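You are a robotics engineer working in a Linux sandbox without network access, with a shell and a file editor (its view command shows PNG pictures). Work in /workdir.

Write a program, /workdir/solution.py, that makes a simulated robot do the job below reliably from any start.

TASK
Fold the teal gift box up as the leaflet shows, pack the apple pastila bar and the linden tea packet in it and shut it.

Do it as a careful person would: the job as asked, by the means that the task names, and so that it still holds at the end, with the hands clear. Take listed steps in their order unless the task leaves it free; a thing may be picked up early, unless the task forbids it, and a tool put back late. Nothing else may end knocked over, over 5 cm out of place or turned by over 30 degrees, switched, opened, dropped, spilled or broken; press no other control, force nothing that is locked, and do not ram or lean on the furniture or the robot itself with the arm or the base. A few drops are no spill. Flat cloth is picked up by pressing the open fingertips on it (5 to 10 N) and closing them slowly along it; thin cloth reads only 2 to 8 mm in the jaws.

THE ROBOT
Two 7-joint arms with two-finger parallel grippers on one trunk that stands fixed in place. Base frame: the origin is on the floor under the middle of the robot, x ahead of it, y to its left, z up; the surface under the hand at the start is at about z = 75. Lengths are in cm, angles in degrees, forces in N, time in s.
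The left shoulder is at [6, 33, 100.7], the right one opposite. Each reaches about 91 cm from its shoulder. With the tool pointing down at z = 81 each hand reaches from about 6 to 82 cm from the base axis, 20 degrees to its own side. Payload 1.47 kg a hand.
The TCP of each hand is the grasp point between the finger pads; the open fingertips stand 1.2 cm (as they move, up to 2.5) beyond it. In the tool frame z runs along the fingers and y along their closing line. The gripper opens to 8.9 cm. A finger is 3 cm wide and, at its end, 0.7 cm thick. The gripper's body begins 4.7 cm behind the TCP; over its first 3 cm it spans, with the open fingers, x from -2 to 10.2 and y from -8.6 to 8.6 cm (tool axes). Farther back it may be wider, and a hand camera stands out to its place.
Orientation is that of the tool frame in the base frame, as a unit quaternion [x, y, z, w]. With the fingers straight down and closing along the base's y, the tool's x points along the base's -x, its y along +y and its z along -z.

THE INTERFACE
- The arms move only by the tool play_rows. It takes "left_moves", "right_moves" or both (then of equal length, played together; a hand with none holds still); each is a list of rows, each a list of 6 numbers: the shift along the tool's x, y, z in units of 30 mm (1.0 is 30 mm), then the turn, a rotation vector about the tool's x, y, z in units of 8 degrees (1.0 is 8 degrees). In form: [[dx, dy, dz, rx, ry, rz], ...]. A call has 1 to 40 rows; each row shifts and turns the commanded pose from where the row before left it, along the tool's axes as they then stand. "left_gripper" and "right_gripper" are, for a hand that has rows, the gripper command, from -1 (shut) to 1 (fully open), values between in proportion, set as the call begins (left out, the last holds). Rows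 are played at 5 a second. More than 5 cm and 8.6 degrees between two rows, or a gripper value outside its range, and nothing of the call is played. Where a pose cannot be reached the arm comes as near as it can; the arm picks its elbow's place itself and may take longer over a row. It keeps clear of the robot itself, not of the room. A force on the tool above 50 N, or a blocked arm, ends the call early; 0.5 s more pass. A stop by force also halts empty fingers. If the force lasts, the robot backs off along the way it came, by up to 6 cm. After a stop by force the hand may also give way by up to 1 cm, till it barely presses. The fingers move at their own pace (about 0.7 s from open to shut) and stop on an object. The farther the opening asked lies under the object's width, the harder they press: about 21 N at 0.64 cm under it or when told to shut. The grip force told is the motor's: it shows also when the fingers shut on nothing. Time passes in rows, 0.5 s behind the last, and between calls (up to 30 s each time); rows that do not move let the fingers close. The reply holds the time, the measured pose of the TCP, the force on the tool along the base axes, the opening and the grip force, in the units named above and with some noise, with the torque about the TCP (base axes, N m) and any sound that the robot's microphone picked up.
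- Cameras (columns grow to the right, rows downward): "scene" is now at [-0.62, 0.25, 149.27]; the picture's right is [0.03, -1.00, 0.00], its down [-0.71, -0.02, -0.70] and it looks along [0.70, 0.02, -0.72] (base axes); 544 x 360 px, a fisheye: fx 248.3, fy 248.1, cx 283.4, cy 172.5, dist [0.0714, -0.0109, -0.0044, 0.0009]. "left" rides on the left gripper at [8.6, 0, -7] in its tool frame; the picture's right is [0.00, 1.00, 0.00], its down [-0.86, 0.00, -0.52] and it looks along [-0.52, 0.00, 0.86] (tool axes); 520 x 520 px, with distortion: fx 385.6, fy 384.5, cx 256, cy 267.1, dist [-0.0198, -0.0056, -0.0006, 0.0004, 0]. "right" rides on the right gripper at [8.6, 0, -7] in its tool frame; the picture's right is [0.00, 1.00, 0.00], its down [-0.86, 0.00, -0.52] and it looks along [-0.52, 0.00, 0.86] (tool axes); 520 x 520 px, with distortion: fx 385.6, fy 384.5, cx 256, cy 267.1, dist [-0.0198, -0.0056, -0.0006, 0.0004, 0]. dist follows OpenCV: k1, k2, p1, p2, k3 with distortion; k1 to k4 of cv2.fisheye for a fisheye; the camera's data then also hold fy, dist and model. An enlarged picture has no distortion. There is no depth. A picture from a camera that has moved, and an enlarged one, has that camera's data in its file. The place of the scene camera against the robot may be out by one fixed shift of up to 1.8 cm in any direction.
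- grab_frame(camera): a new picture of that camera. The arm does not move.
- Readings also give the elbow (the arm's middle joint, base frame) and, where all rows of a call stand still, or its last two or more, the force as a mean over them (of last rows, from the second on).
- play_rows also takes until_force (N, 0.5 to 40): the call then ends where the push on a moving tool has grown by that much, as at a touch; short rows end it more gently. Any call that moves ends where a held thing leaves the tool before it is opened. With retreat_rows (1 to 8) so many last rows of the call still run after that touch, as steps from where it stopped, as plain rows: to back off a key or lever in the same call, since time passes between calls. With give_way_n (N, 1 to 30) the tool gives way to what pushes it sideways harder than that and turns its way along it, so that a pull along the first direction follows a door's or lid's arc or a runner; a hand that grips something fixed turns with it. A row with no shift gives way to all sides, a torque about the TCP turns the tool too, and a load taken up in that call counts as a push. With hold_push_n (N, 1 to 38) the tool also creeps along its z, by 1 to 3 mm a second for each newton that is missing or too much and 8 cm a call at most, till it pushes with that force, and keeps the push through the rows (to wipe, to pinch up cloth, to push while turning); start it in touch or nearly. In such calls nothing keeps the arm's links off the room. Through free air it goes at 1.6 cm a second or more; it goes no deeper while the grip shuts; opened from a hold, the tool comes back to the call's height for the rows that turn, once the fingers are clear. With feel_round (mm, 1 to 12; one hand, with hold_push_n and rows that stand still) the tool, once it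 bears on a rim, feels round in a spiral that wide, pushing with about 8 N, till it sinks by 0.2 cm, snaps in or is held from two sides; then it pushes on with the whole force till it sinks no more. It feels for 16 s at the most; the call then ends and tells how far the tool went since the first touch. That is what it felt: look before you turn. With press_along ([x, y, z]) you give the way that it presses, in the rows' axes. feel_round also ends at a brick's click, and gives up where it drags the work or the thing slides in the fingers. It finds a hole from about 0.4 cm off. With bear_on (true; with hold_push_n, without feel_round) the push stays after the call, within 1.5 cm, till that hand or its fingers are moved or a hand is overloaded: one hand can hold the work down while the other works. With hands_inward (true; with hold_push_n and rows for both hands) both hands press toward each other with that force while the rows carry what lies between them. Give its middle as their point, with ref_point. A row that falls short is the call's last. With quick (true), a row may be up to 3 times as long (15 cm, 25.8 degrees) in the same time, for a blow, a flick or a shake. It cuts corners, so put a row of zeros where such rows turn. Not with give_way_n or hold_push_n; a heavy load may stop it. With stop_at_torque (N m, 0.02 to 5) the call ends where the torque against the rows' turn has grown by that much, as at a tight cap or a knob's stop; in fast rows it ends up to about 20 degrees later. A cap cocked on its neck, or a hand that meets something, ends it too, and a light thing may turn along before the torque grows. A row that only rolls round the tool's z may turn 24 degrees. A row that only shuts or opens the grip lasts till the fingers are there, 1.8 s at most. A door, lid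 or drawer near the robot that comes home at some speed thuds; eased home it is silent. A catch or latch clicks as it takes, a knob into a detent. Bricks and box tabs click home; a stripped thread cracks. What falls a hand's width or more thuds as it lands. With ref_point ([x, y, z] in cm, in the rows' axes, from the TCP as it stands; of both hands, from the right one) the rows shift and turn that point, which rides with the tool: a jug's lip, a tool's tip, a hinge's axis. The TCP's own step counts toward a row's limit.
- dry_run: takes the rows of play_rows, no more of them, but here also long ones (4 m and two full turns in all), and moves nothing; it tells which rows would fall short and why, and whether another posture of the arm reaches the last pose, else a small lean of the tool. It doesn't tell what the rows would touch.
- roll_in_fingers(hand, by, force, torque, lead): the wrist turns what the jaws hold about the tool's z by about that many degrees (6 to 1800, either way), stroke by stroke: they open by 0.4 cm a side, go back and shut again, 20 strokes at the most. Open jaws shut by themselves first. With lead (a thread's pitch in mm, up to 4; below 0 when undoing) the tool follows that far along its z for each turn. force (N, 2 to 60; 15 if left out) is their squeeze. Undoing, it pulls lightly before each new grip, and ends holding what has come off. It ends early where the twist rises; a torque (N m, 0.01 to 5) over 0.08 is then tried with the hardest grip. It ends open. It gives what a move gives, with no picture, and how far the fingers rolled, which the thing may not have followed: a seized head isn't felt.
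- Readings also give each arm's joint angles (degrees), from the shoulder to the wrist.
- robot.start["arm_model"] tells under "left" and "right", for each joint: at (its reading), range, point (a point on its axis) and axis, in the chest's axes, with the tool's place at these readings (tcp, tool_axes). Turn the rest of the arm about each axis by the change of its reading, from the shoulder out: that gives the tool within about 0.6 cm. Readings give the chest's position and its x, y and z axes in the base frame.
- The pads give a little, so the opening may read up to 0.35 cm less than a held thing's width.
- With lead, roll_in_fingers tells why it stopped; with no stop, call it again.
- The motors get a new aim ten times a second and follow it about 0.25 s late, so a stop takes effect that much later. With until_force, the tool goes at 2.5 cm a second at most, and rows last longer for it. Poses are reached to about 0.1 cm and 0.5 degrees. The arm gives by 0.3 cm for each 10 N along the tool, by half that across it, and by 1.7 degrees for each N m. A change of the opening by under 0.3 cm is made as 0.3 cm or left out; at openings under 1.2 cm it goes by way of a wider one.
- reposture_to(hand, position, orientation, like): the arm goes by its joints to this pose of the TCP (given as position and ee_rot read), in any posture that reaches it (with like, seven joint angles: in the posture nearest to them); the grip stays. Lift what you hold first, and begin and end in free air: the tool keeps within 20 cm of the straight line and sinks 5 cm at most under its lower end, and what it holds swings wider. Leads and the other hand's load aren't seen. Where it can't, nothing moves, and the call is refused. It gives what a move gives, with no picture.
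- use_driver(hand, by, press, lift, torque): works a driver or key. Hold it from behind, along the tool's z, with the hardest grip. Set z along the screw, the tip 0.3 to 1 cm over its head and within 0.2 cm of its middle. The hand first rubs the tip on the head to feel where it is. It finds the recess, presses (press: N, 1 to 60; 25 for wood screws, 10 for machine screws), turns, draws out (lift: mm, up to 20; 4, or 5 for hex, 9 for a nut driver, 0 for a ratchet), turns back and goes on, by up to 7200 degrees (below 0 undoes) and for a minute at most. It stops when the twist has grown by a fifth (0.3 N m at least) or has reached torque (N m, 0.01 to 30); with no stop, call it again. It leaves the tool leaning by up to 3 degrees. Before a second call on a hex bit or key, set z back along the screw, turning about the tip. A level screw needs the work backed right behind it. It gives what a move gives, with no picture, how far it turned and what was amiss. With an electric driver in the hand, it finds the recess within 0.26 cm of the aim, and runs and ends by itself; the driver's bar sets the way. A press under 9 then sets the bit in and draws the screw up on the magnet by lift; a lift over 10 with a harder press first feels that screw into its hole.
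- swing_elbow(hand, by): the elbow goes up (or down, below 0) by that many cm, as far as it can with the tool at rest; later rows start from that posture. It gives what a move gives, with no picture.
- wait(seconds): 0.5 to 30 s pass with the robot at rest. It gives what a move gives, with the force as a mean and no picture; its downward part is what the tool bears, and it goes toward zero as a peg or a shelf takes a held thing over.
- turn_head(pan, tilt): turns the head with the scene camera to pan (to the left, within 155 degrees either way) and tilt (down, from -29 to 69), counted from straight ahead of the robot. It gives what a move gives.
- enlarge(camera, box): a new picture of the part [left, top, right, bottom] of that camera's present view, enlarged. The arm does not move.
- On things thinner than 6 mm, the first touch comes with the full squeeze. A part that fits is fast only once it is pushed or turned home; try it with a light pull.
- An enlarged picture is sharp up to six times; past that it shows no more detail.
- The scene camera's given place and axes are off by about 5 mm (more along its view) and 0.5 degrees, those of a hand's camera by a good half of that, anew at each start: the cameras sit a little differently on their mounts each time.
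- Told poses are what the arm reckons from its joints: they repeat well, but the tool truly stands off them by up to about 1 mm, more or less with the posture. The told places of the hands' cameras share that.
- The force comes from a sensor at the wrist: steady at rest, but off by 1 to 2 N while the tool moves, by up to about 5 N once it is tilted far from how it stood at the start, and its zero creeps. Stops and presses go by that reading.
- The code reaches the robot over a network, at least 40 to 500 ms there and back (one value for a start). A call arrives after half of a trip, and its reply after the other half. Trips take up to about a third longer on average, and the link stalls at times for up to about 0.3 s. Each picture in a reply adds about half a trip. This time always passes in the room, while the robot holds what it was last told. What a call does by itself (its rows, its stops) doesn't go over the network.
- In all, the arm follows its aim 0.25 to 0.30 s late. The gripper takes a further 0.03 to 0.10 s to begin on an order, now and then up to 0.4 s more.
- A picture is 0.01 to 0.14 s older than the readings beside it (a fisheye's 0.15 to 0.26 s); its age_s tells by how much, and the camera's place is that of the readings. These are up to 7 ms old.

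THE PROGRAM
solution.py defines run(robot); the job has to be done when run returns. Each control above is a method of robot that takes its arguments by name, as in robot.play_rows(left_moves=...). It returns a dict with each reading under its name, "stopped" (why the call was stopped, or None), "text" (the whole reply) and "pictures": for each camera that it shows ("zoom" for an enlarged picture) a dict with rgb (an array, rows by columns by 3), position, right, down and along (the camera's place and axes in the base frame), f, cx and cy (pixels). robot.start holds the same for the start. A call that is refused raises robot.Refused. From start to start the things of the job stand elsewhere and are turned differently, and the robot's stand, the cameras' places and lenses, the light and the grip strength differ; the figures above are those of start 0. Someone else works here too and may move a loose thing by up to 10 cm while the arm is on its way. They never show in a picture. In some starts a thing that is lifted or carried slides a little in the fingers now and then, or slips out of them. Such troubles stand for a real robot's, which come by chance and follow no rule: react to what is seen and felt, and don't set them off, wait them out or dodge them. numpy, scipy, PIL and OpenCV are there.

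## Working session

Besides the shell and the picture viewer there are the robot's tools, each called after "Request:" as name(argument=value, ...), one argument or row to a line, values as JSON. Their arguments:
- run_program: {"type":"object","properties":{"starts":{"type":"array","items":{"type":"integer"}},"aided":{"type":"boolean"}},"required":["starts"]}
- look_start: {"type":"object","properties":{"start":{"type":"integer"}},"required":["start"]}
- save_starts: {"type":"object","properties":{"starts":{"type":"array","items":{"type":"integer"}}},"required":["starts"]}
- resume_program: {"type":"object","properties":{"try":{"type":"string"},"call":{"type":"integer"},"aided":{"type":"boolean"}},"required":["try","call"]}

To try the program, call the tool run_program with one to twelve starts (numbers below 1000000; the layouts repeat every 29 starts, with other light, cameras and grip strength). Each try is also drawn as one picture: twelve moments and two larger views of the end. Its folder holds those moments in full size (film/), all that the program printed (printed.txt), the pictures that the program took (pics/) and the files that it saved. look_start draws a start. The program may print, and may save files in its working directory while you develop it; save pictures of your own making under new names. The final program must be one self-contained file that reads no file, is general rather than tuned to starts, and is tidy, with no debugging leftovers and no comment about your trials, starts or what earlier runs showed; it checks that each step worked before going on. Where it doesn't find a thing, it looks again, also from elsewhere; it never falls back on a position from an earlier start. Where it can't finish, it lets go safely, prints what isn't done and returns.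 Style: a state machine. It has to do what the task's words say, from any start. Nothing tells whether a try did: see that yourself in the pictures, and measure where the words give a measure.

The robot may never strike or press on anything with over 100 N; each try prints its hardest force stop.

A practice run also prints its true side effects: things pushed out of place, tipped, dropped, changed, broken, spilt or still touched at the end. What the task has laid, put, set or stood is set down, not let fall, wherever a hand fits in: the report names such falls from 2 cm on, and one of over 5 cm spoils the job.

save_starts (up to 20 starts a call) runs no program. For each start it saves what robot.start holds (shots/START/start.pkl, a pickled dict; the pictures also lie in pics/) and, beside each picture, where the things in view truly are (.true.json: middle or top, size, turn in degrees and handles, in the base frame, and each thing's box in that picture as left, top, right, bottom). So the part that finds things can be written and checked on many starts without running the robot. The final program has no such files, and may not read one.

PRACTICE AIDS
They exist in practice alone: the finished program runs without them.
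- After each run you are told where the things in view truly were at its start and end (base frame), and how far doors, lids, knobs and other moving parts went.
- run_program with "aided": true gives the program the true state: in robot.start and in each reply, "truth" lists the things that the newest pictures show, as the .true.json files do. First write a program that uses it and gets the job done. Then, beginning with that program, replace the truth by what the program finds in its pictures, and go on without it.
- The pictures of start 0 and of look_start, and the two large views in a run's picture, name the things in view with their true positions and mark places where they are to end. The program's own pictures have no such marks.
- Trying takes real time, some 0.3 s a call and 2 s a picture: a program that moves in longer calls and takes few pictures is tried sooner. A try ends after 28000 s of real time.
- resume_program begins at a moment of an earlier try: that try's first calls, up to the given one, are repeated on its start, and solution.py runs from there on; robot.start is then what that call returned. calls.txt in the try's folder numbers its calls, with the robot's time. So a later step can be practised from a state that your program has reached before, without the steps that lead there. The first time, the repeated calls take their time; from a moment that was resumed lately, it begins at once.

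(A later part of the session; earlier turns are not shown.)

View /workdir/pics/m.png

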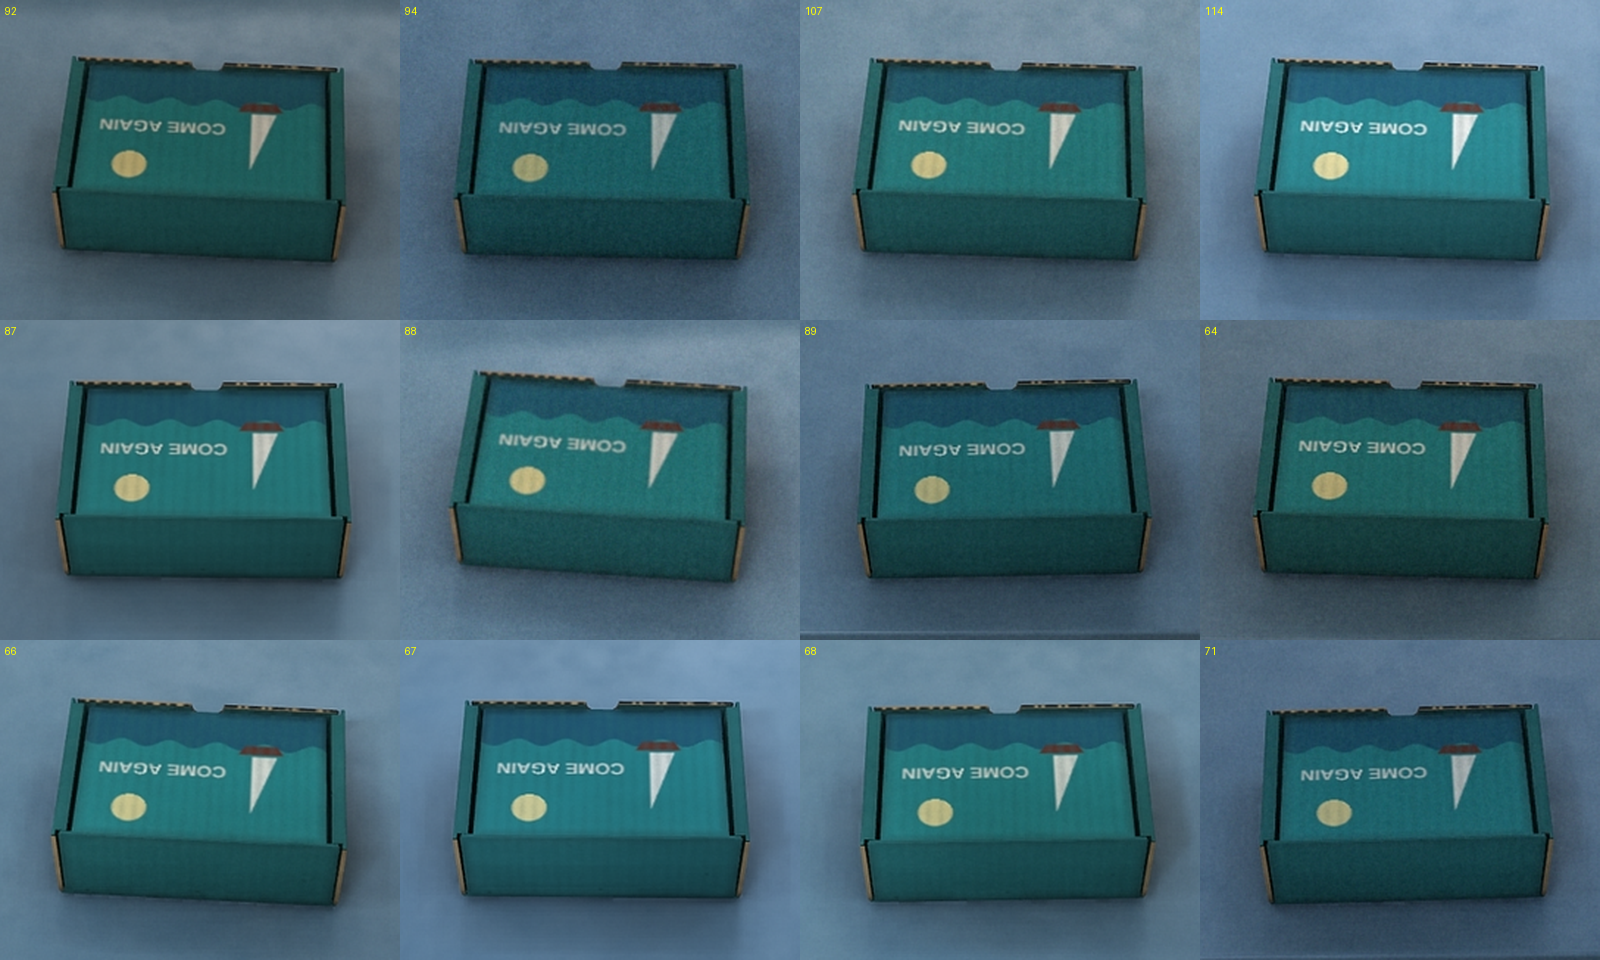

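View /workdir/runs/122_start94/film.png

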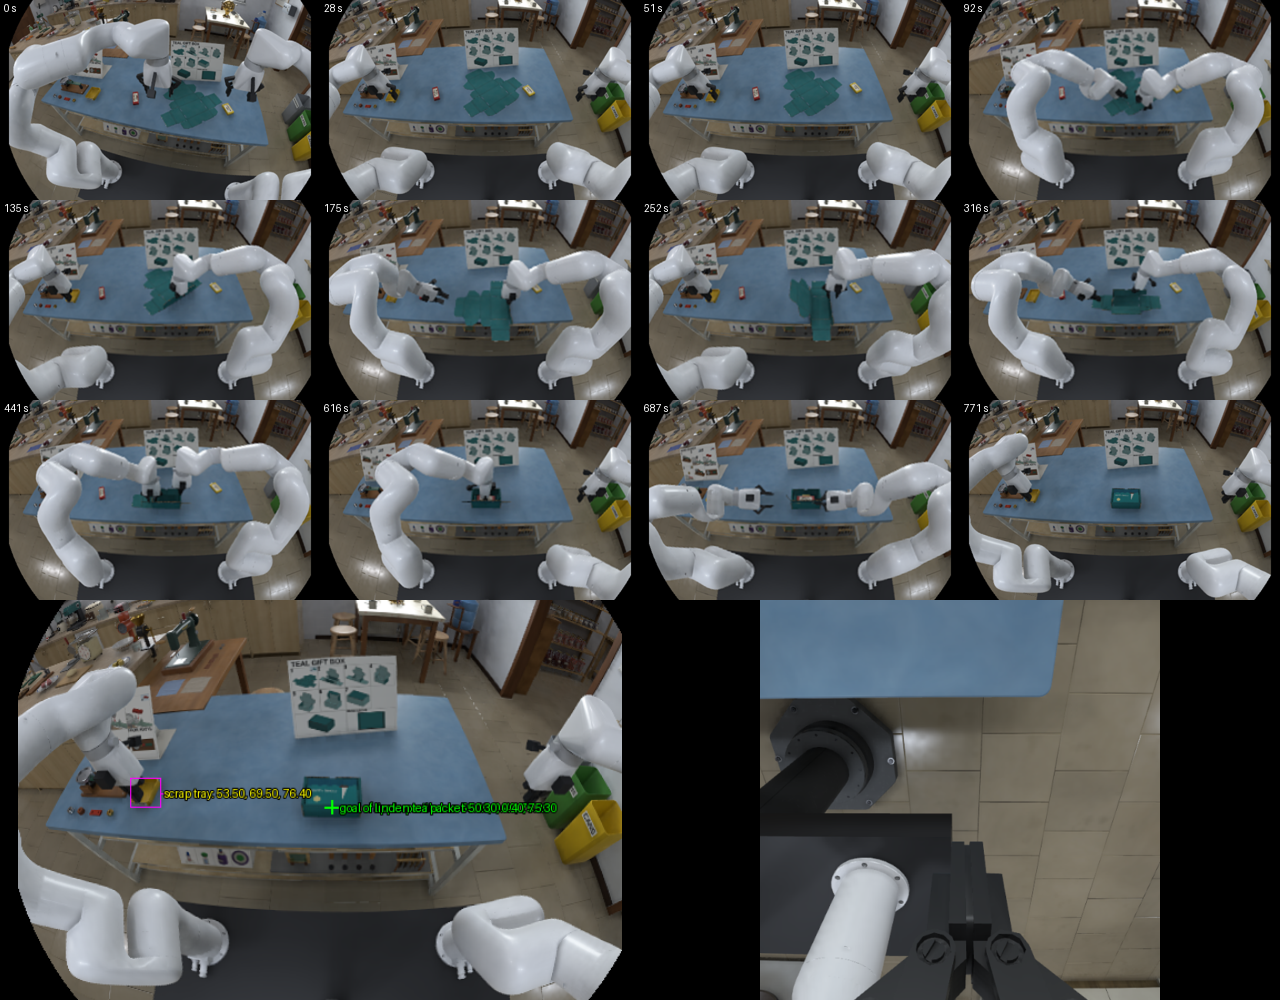

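```bash
cd /workdir && python3 - <<'E'
from PIL import Image, ImageDraw
rows={94:['302_left','314_zoom','316_left','326_zoom','328_left'],87:['287_zoom','289_left','303_zoom','305_left','314_left'],66:['290_zoom','292_left','304_zoom','306_left','316_left'],67:['288_zoom','290_left','302_zoom','304_left','313_left'],89:['036_zoom','039_left','055_zoom','059_zoom','060_scene']}
M=Image.new('RGB',(1500,1500))
for r,(s,fs) in enumerate(rows.items()):
    for c,f in enumerate(fs):
        im=Image.open(f'runs/122_start{s}/pics/{f}.png').convert('RGB').resize((300,300),Image.LANCZOS); ImageDraw.Draw(im).text((5,5),f'{s} {f}',fill='yellow'); M.paste(im,(300*c,300*r))
M.save('pics/m.png')
E
python3 - <<'E'
import re
for s in (94,87,66,67):
    L=open(f'/workdir/runs/122_start{s}/calls.txt').read().split('\n')
    print(s,' | '.join(l.replace(' s ',' ').replace('play_rows','p') for l in L[238:290]))
E
```

```text
94 239 515.5 p | 240 515.7 grab_frame | 241 516.8 p | 242 520.8 p | 243 522.5 p | 244 523.8 p | 245 525.9 p | 246 526.1 enlarge | 247 527.6 p | 248 529.9 p | 249 530.1 grab_frame | 250 531.2 p | 251 539.8 p | 252 541.5 p | 253 543.7 p | 254 543.9 grab_frame | 255 547.7 p | 256 547.9 enlarge | 257 548.3 enlarge | 258 548.7 enlarge | 259 551.5 p | 260 551.7 grab_frame | 261 552.7 p | 262 556.7 p | 263 558.4 p | 264 559.9 p | 265 562.3 p | 266 564.3 p | 267 566.0 p | 268 567.7 p | 269 570.6 p | 270 570.9 enlarge | 271 571.2 enlarge | 272 571.6 enlarge | 273 574.6 p | 274 574.8 grab_frame | 275 575.9 p | 276 579.9 p | 277 581.9 p | 278 583.6 p | 279 585.3 p | 280 587.8 p | 281 588.0 enlarge | 282 588.4 enlarge | 283 588.8 enlarge | 284 591.8 p | 285 592.0 grab_frame | 286 593.6 p | 287 597.6 p | 288 599.7 p | 289 601.0 p | 290 602.8 p
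87 239 478.9 p | 240 487.2 p | 241 488.8 p | 242 490.8 p | 243 490.9 grab_frame | 244 494.5 p | 245 494.6 enlarge | 246 494.8 enlarge | 247 495.0 enlarge | 248 497.5 p | 249 497.6 grab_frame | 250 499.0 p | 251 502.8 p | 252 504.4 p | 253 505.6 p | 254 507.2 p | 255 508.9 p | 256 510.6 p | 257 512.2 p | 258 515.4 p | 259 516.7 swing_elbow | 260 516.8 enlarge | 261 516.9 enlarge | 262 517.1 enlarge | 263 520.4 p | 264 520.5 grab_frame | 265 521.9 p | 266 525.7 p | 267 527.3 p | 268 528.5 p | 269 530.9 p | 270 531.0 enlarge | 271 532.3 p | 272 534.5 p | 273 534.5 grab_frame | 274 535.4 p | 275 535.5 enlarge | 276 536.4 p | 277 543.3 p | 278 544.9 p | 279 546.9 p | 280 546.9 grab_frame | 281 550.4 p | 282 551.8 swing_elbow | 283 551.9 enlarge | 284 552.1 enlarge | 285 555.4 p | 286 555.5 enlarge | 287 559.0 p | 288 560.8 p | 289 564.0 p | 290 564.1 enlarge
66 239 518.7 p | 240 518.9 grab_frame | 241 520.0 p | 242 528.5 p | 243 530.2 p | 244 532.3 p | 245 532.5 grab_frame | 246 536.3 p | 247 536.5 enlarge | 248 537.0 enlarge | 249 537.4 enlarge | 250 540.9 p | 251 541.2 grab_frame | 252 542.3 p | 253 546.2 p | 254 548.4 p | 255 549.8 p | 256 551.5 p | 257 553.2 p | 258 555.0 p | 259 558.7 p | 260 558.9 enlarge | 261 559.3 enlarge | 262 559.7 enlarge | 263 563.9 p | 264 564.1 grab_frame | 265 565.2 p | 266 569.2 p | 267 570.9 p | 268 572.2 p | 269 574.2 p | 270 574.4 enlarge | 271 576.1 p | 272 578.4 p | 273 578.6 grab_frame | 274 579.7 p | 275 579.9 enlarge | 276 581.1 p | 277 588.3 p | 278 590.0 p | 279 592.2 p | 280 592.4 grab_frame | 281 596.0 p | 282 597.4 swing_elbow | 283 597.7 enlarge | 284 598.1 enlarge | 285 601.6 p | 286 601.8 enlarge | 287 605.5 p | 288 607.4 p | 289 610.8 p | 290 611.0 enlarge
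67 239 507.4 p | 240 509.1 p | 241 511.2 p | 242 511.3 grab_frame | 243 514.9 p | 244 515.0 enlarge | 245 515.3 enlarge | 246 515.6 enlarge | 247 518.4 p | 248 518.5 grab_frame | 249 520.1 p | 250 524.0 p | 251 525.6 p | 252 527.1 p | 253 528.8 p | 254 530.5 p | 255 532.1 p | 256 534.4 p | 257 534.6 enlarge | 258 534.8 enlarge | 259 535.1 enlarge | 260 537.9 p | 261 538.0 grab_frame | 262 539.6 p | 263 543.5 p | 264 545.6 p | 265 546.8 p | 266 548.9 p | 267 549.0 enlarge | 268 550.5 p | 269 552.8 p | 270 552.9 grab_frame | 271 553.9 p | 272 554.0 enlarge | 273 555.1 p | 274 562.3 p | 275 564.4 p | 276 566.5 p | 277 566.6 grab_frame | 278 570.4 p | 279 571.8 swing_elbow | 280 571.9 enlarge | 281 572.2 enlarge | 282 575.6 p | 283 575.8 enlarge | 284 579.4 p | 285 581.3 p | 286 584.6 p | 287 584.7 enlarge | 288 588.3 p | 289 590.6 p | 290 594.7 p
```

View /workdir/pics/m.png

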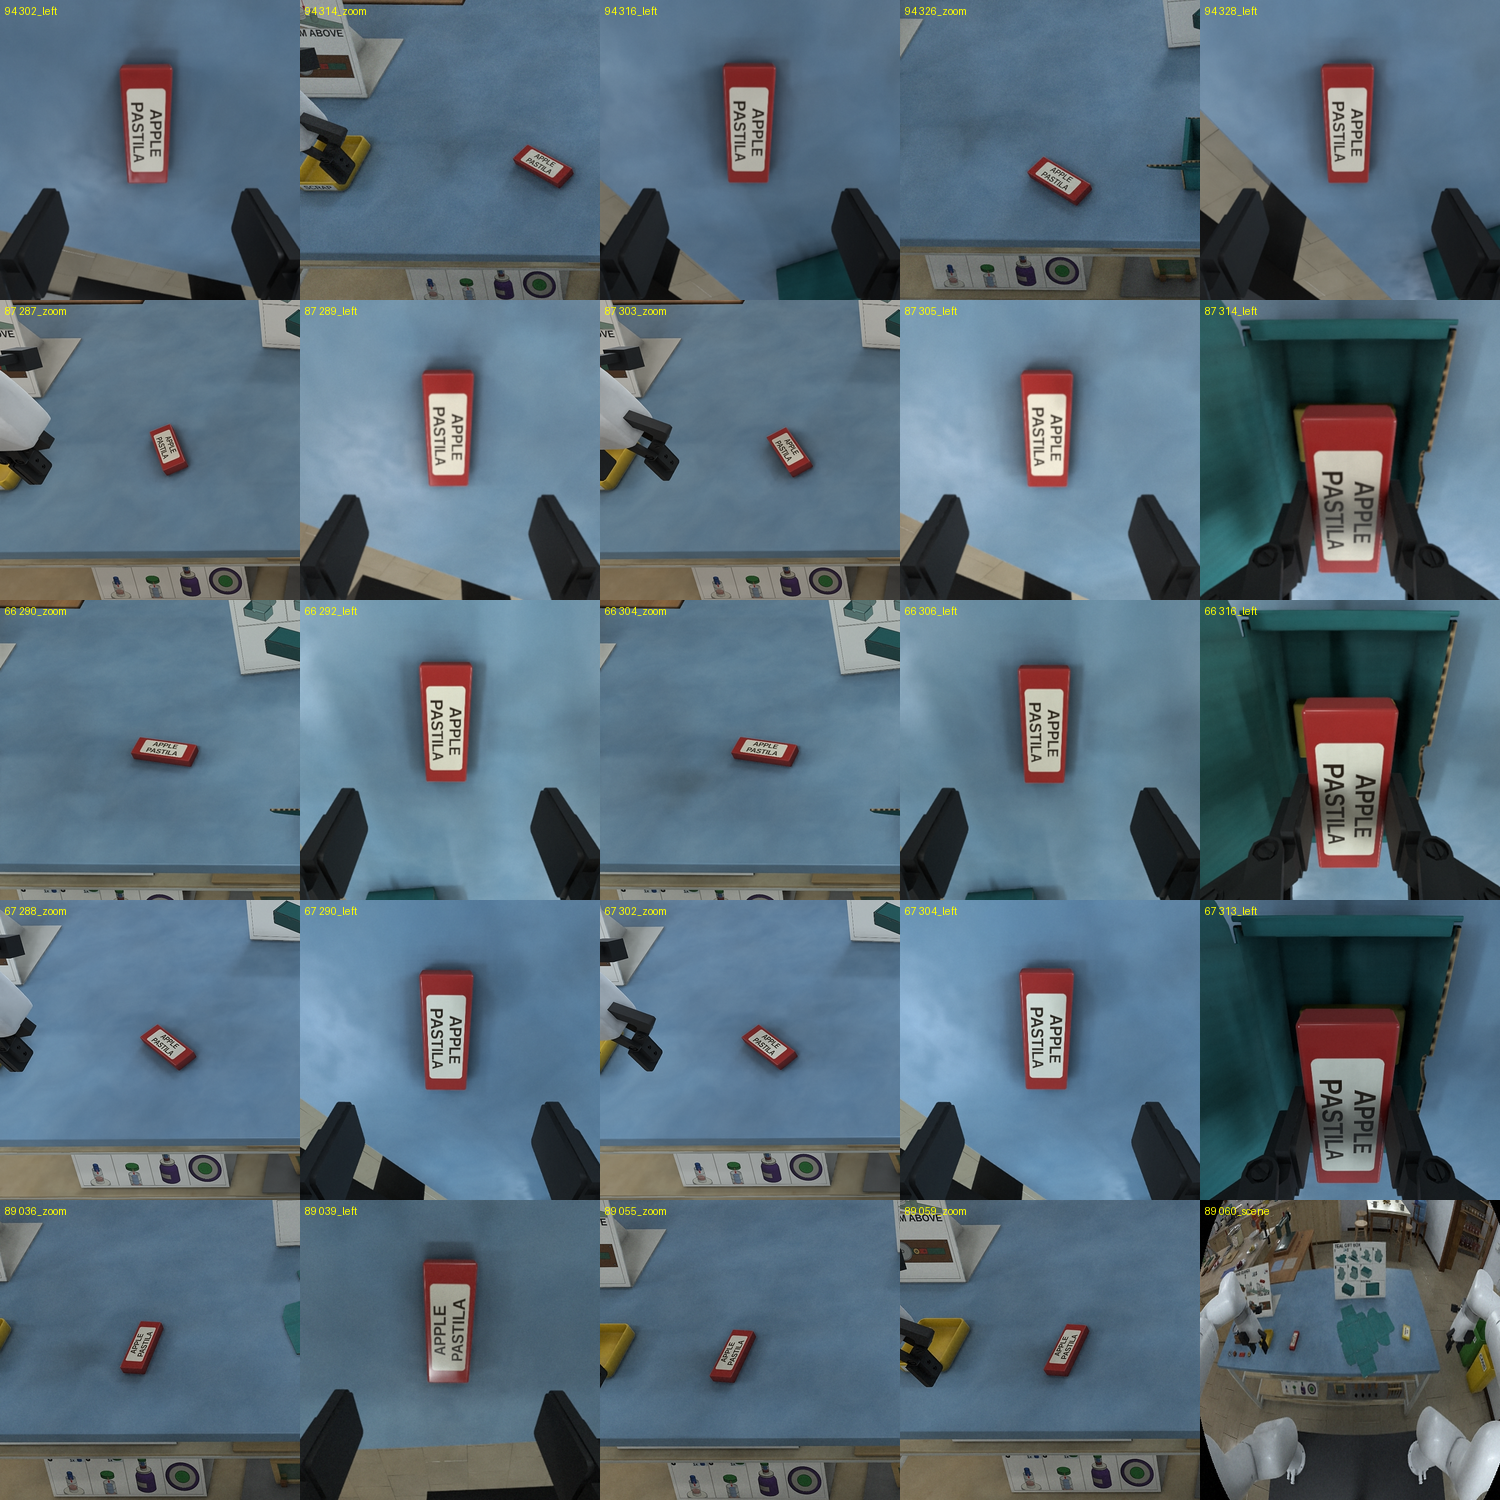

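```bash
cd /workdir && cmp solution.py runs/122_start92/solution.py && echo same && grep -n -E "^import|^from" solution.py; grep -n -i -E "open\(|truth|pickle|imwrite|savez|debug|trial|\bstart [0-9]|earlier|TODO|sleep|/workdir" solution.py; echo ---; grep -n "print(" solution.py; echo ---; grep -n "#" solution.py | cut -c1-170; sed -n 1,30p solution.py
```

```text
same
6:import re
7:from collections import Counter, namedtuple
8:from contextlib import suppress
9:from functools import partial
11:import cv2
12:import numpy as np
13:from scipy.optimize import least_squares
14:from scipy.spatial.transform import Rotation
333:        def misfits(trial):
334:            placed = placements(trial)
335:            return np.concatenate([e.misfit(trial, placed) for e in edges])
393:        trial = {**state, "yaw": state["yaw"] + turn}
395:        for outline in outlines(trial):
400:        matches.append((score, {**trial, "x": x, "y": y}))
---
1112:                    print(f"The {hand} hand is not clear: {trouble}.")
1189:        print(f"Trouble in {step.doing}: {trouble}.")
1195:        print("Not done: " + ", ".join(undone[undone.index(step.doing):]) + ".")
1746:        print("The box is folded, packed and shut.")
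---
26:# ---------------------------------------------------------------- geometry
90:# ---------------------------------------------------------------- the box
185:# ---------------------------------------------------------------- vision
429:# ---------------------------------------------------------------- the arms
433:UPRIGHT = [-15, -35, -10, 135, -5, 75, -20]  # joint angles with the elbow high over the shoulder
434:BALL = 1.42 * UP  # the middle of the rounded end that the shut fingers make, in the tool frame
638:# ---------------------------------------------------------------- looking
643:SURELY_SEEN = 0.5  # the share of its rim on edges of a picture with which the box counts as found
644:FRONT_FACE = 1.9  # by so much the table's blue front seems to lengthen its top
659:        self.doubts = {("scene", 2): 2}  # what may be off besides the box's place, and by about how much
802:# ---------------------------------------------------------------- hand poses in the box frame
922:# ---------------------------------------------------------------- moves that the steps share
924:OVER_WALLS = 10.0  # the height at which fingertips carry a packet over the box
925:THINNEST = 0.12  # jaws that are open by less hold nothing
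935:        self.held = {}  # the packet in a hand
1055:    # -------- packets
1131:# ---------------------------------------------------------------- the job
1138:LID_OPENING = {"lid": range(-45, 61, 5)}  # kept apart, since an upright lid has the outline of a shut one
1143:# For each state: what it does, how often it is tried, the state to go on from after trouble in it,
1144:# the folds that such trouble leaves at unknown angles, and shapes that it may leave several folds in.
1170:        self.side = 1  # the lid first swings to the robot's left (1) or right (-1)
1232:    # -------- getting ready
1290:    # -------- the front and back walls
1441:    # -------- the ears and the side walls
1574:    # -------- packing
1636:    # -------- the lid
"""Folds the teal gift box, packs the pastila bar and the tea packet, and shuts the lid.

Lengths are in cm, angles in degrees and forces in N. The box frame has its origin under
the middle of the box's floor, x along the box, y toward the lid and z up.
"""
import re
from collections import Counter, namedtuple
from contextlib import suppress
from functools import partial

import cv2
import numpy as np
from scipy.optimize import least_squares
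from scipy.spatial.transform import Rotation

LEFT, RIGHT = "left", "right"
SIDE = {LEFT: 1, RIGHT: -1}
HAND = {1: LEFT, -1: RIGHT}
EX, EY, UP = np.eye(3)


class Failed(Exception):
    """A step did not have the effect that it should."""


# ---------------------------------------------------------------- geometry

def vec(v):
    return np.array([*v, 0.0][:3], float)
```

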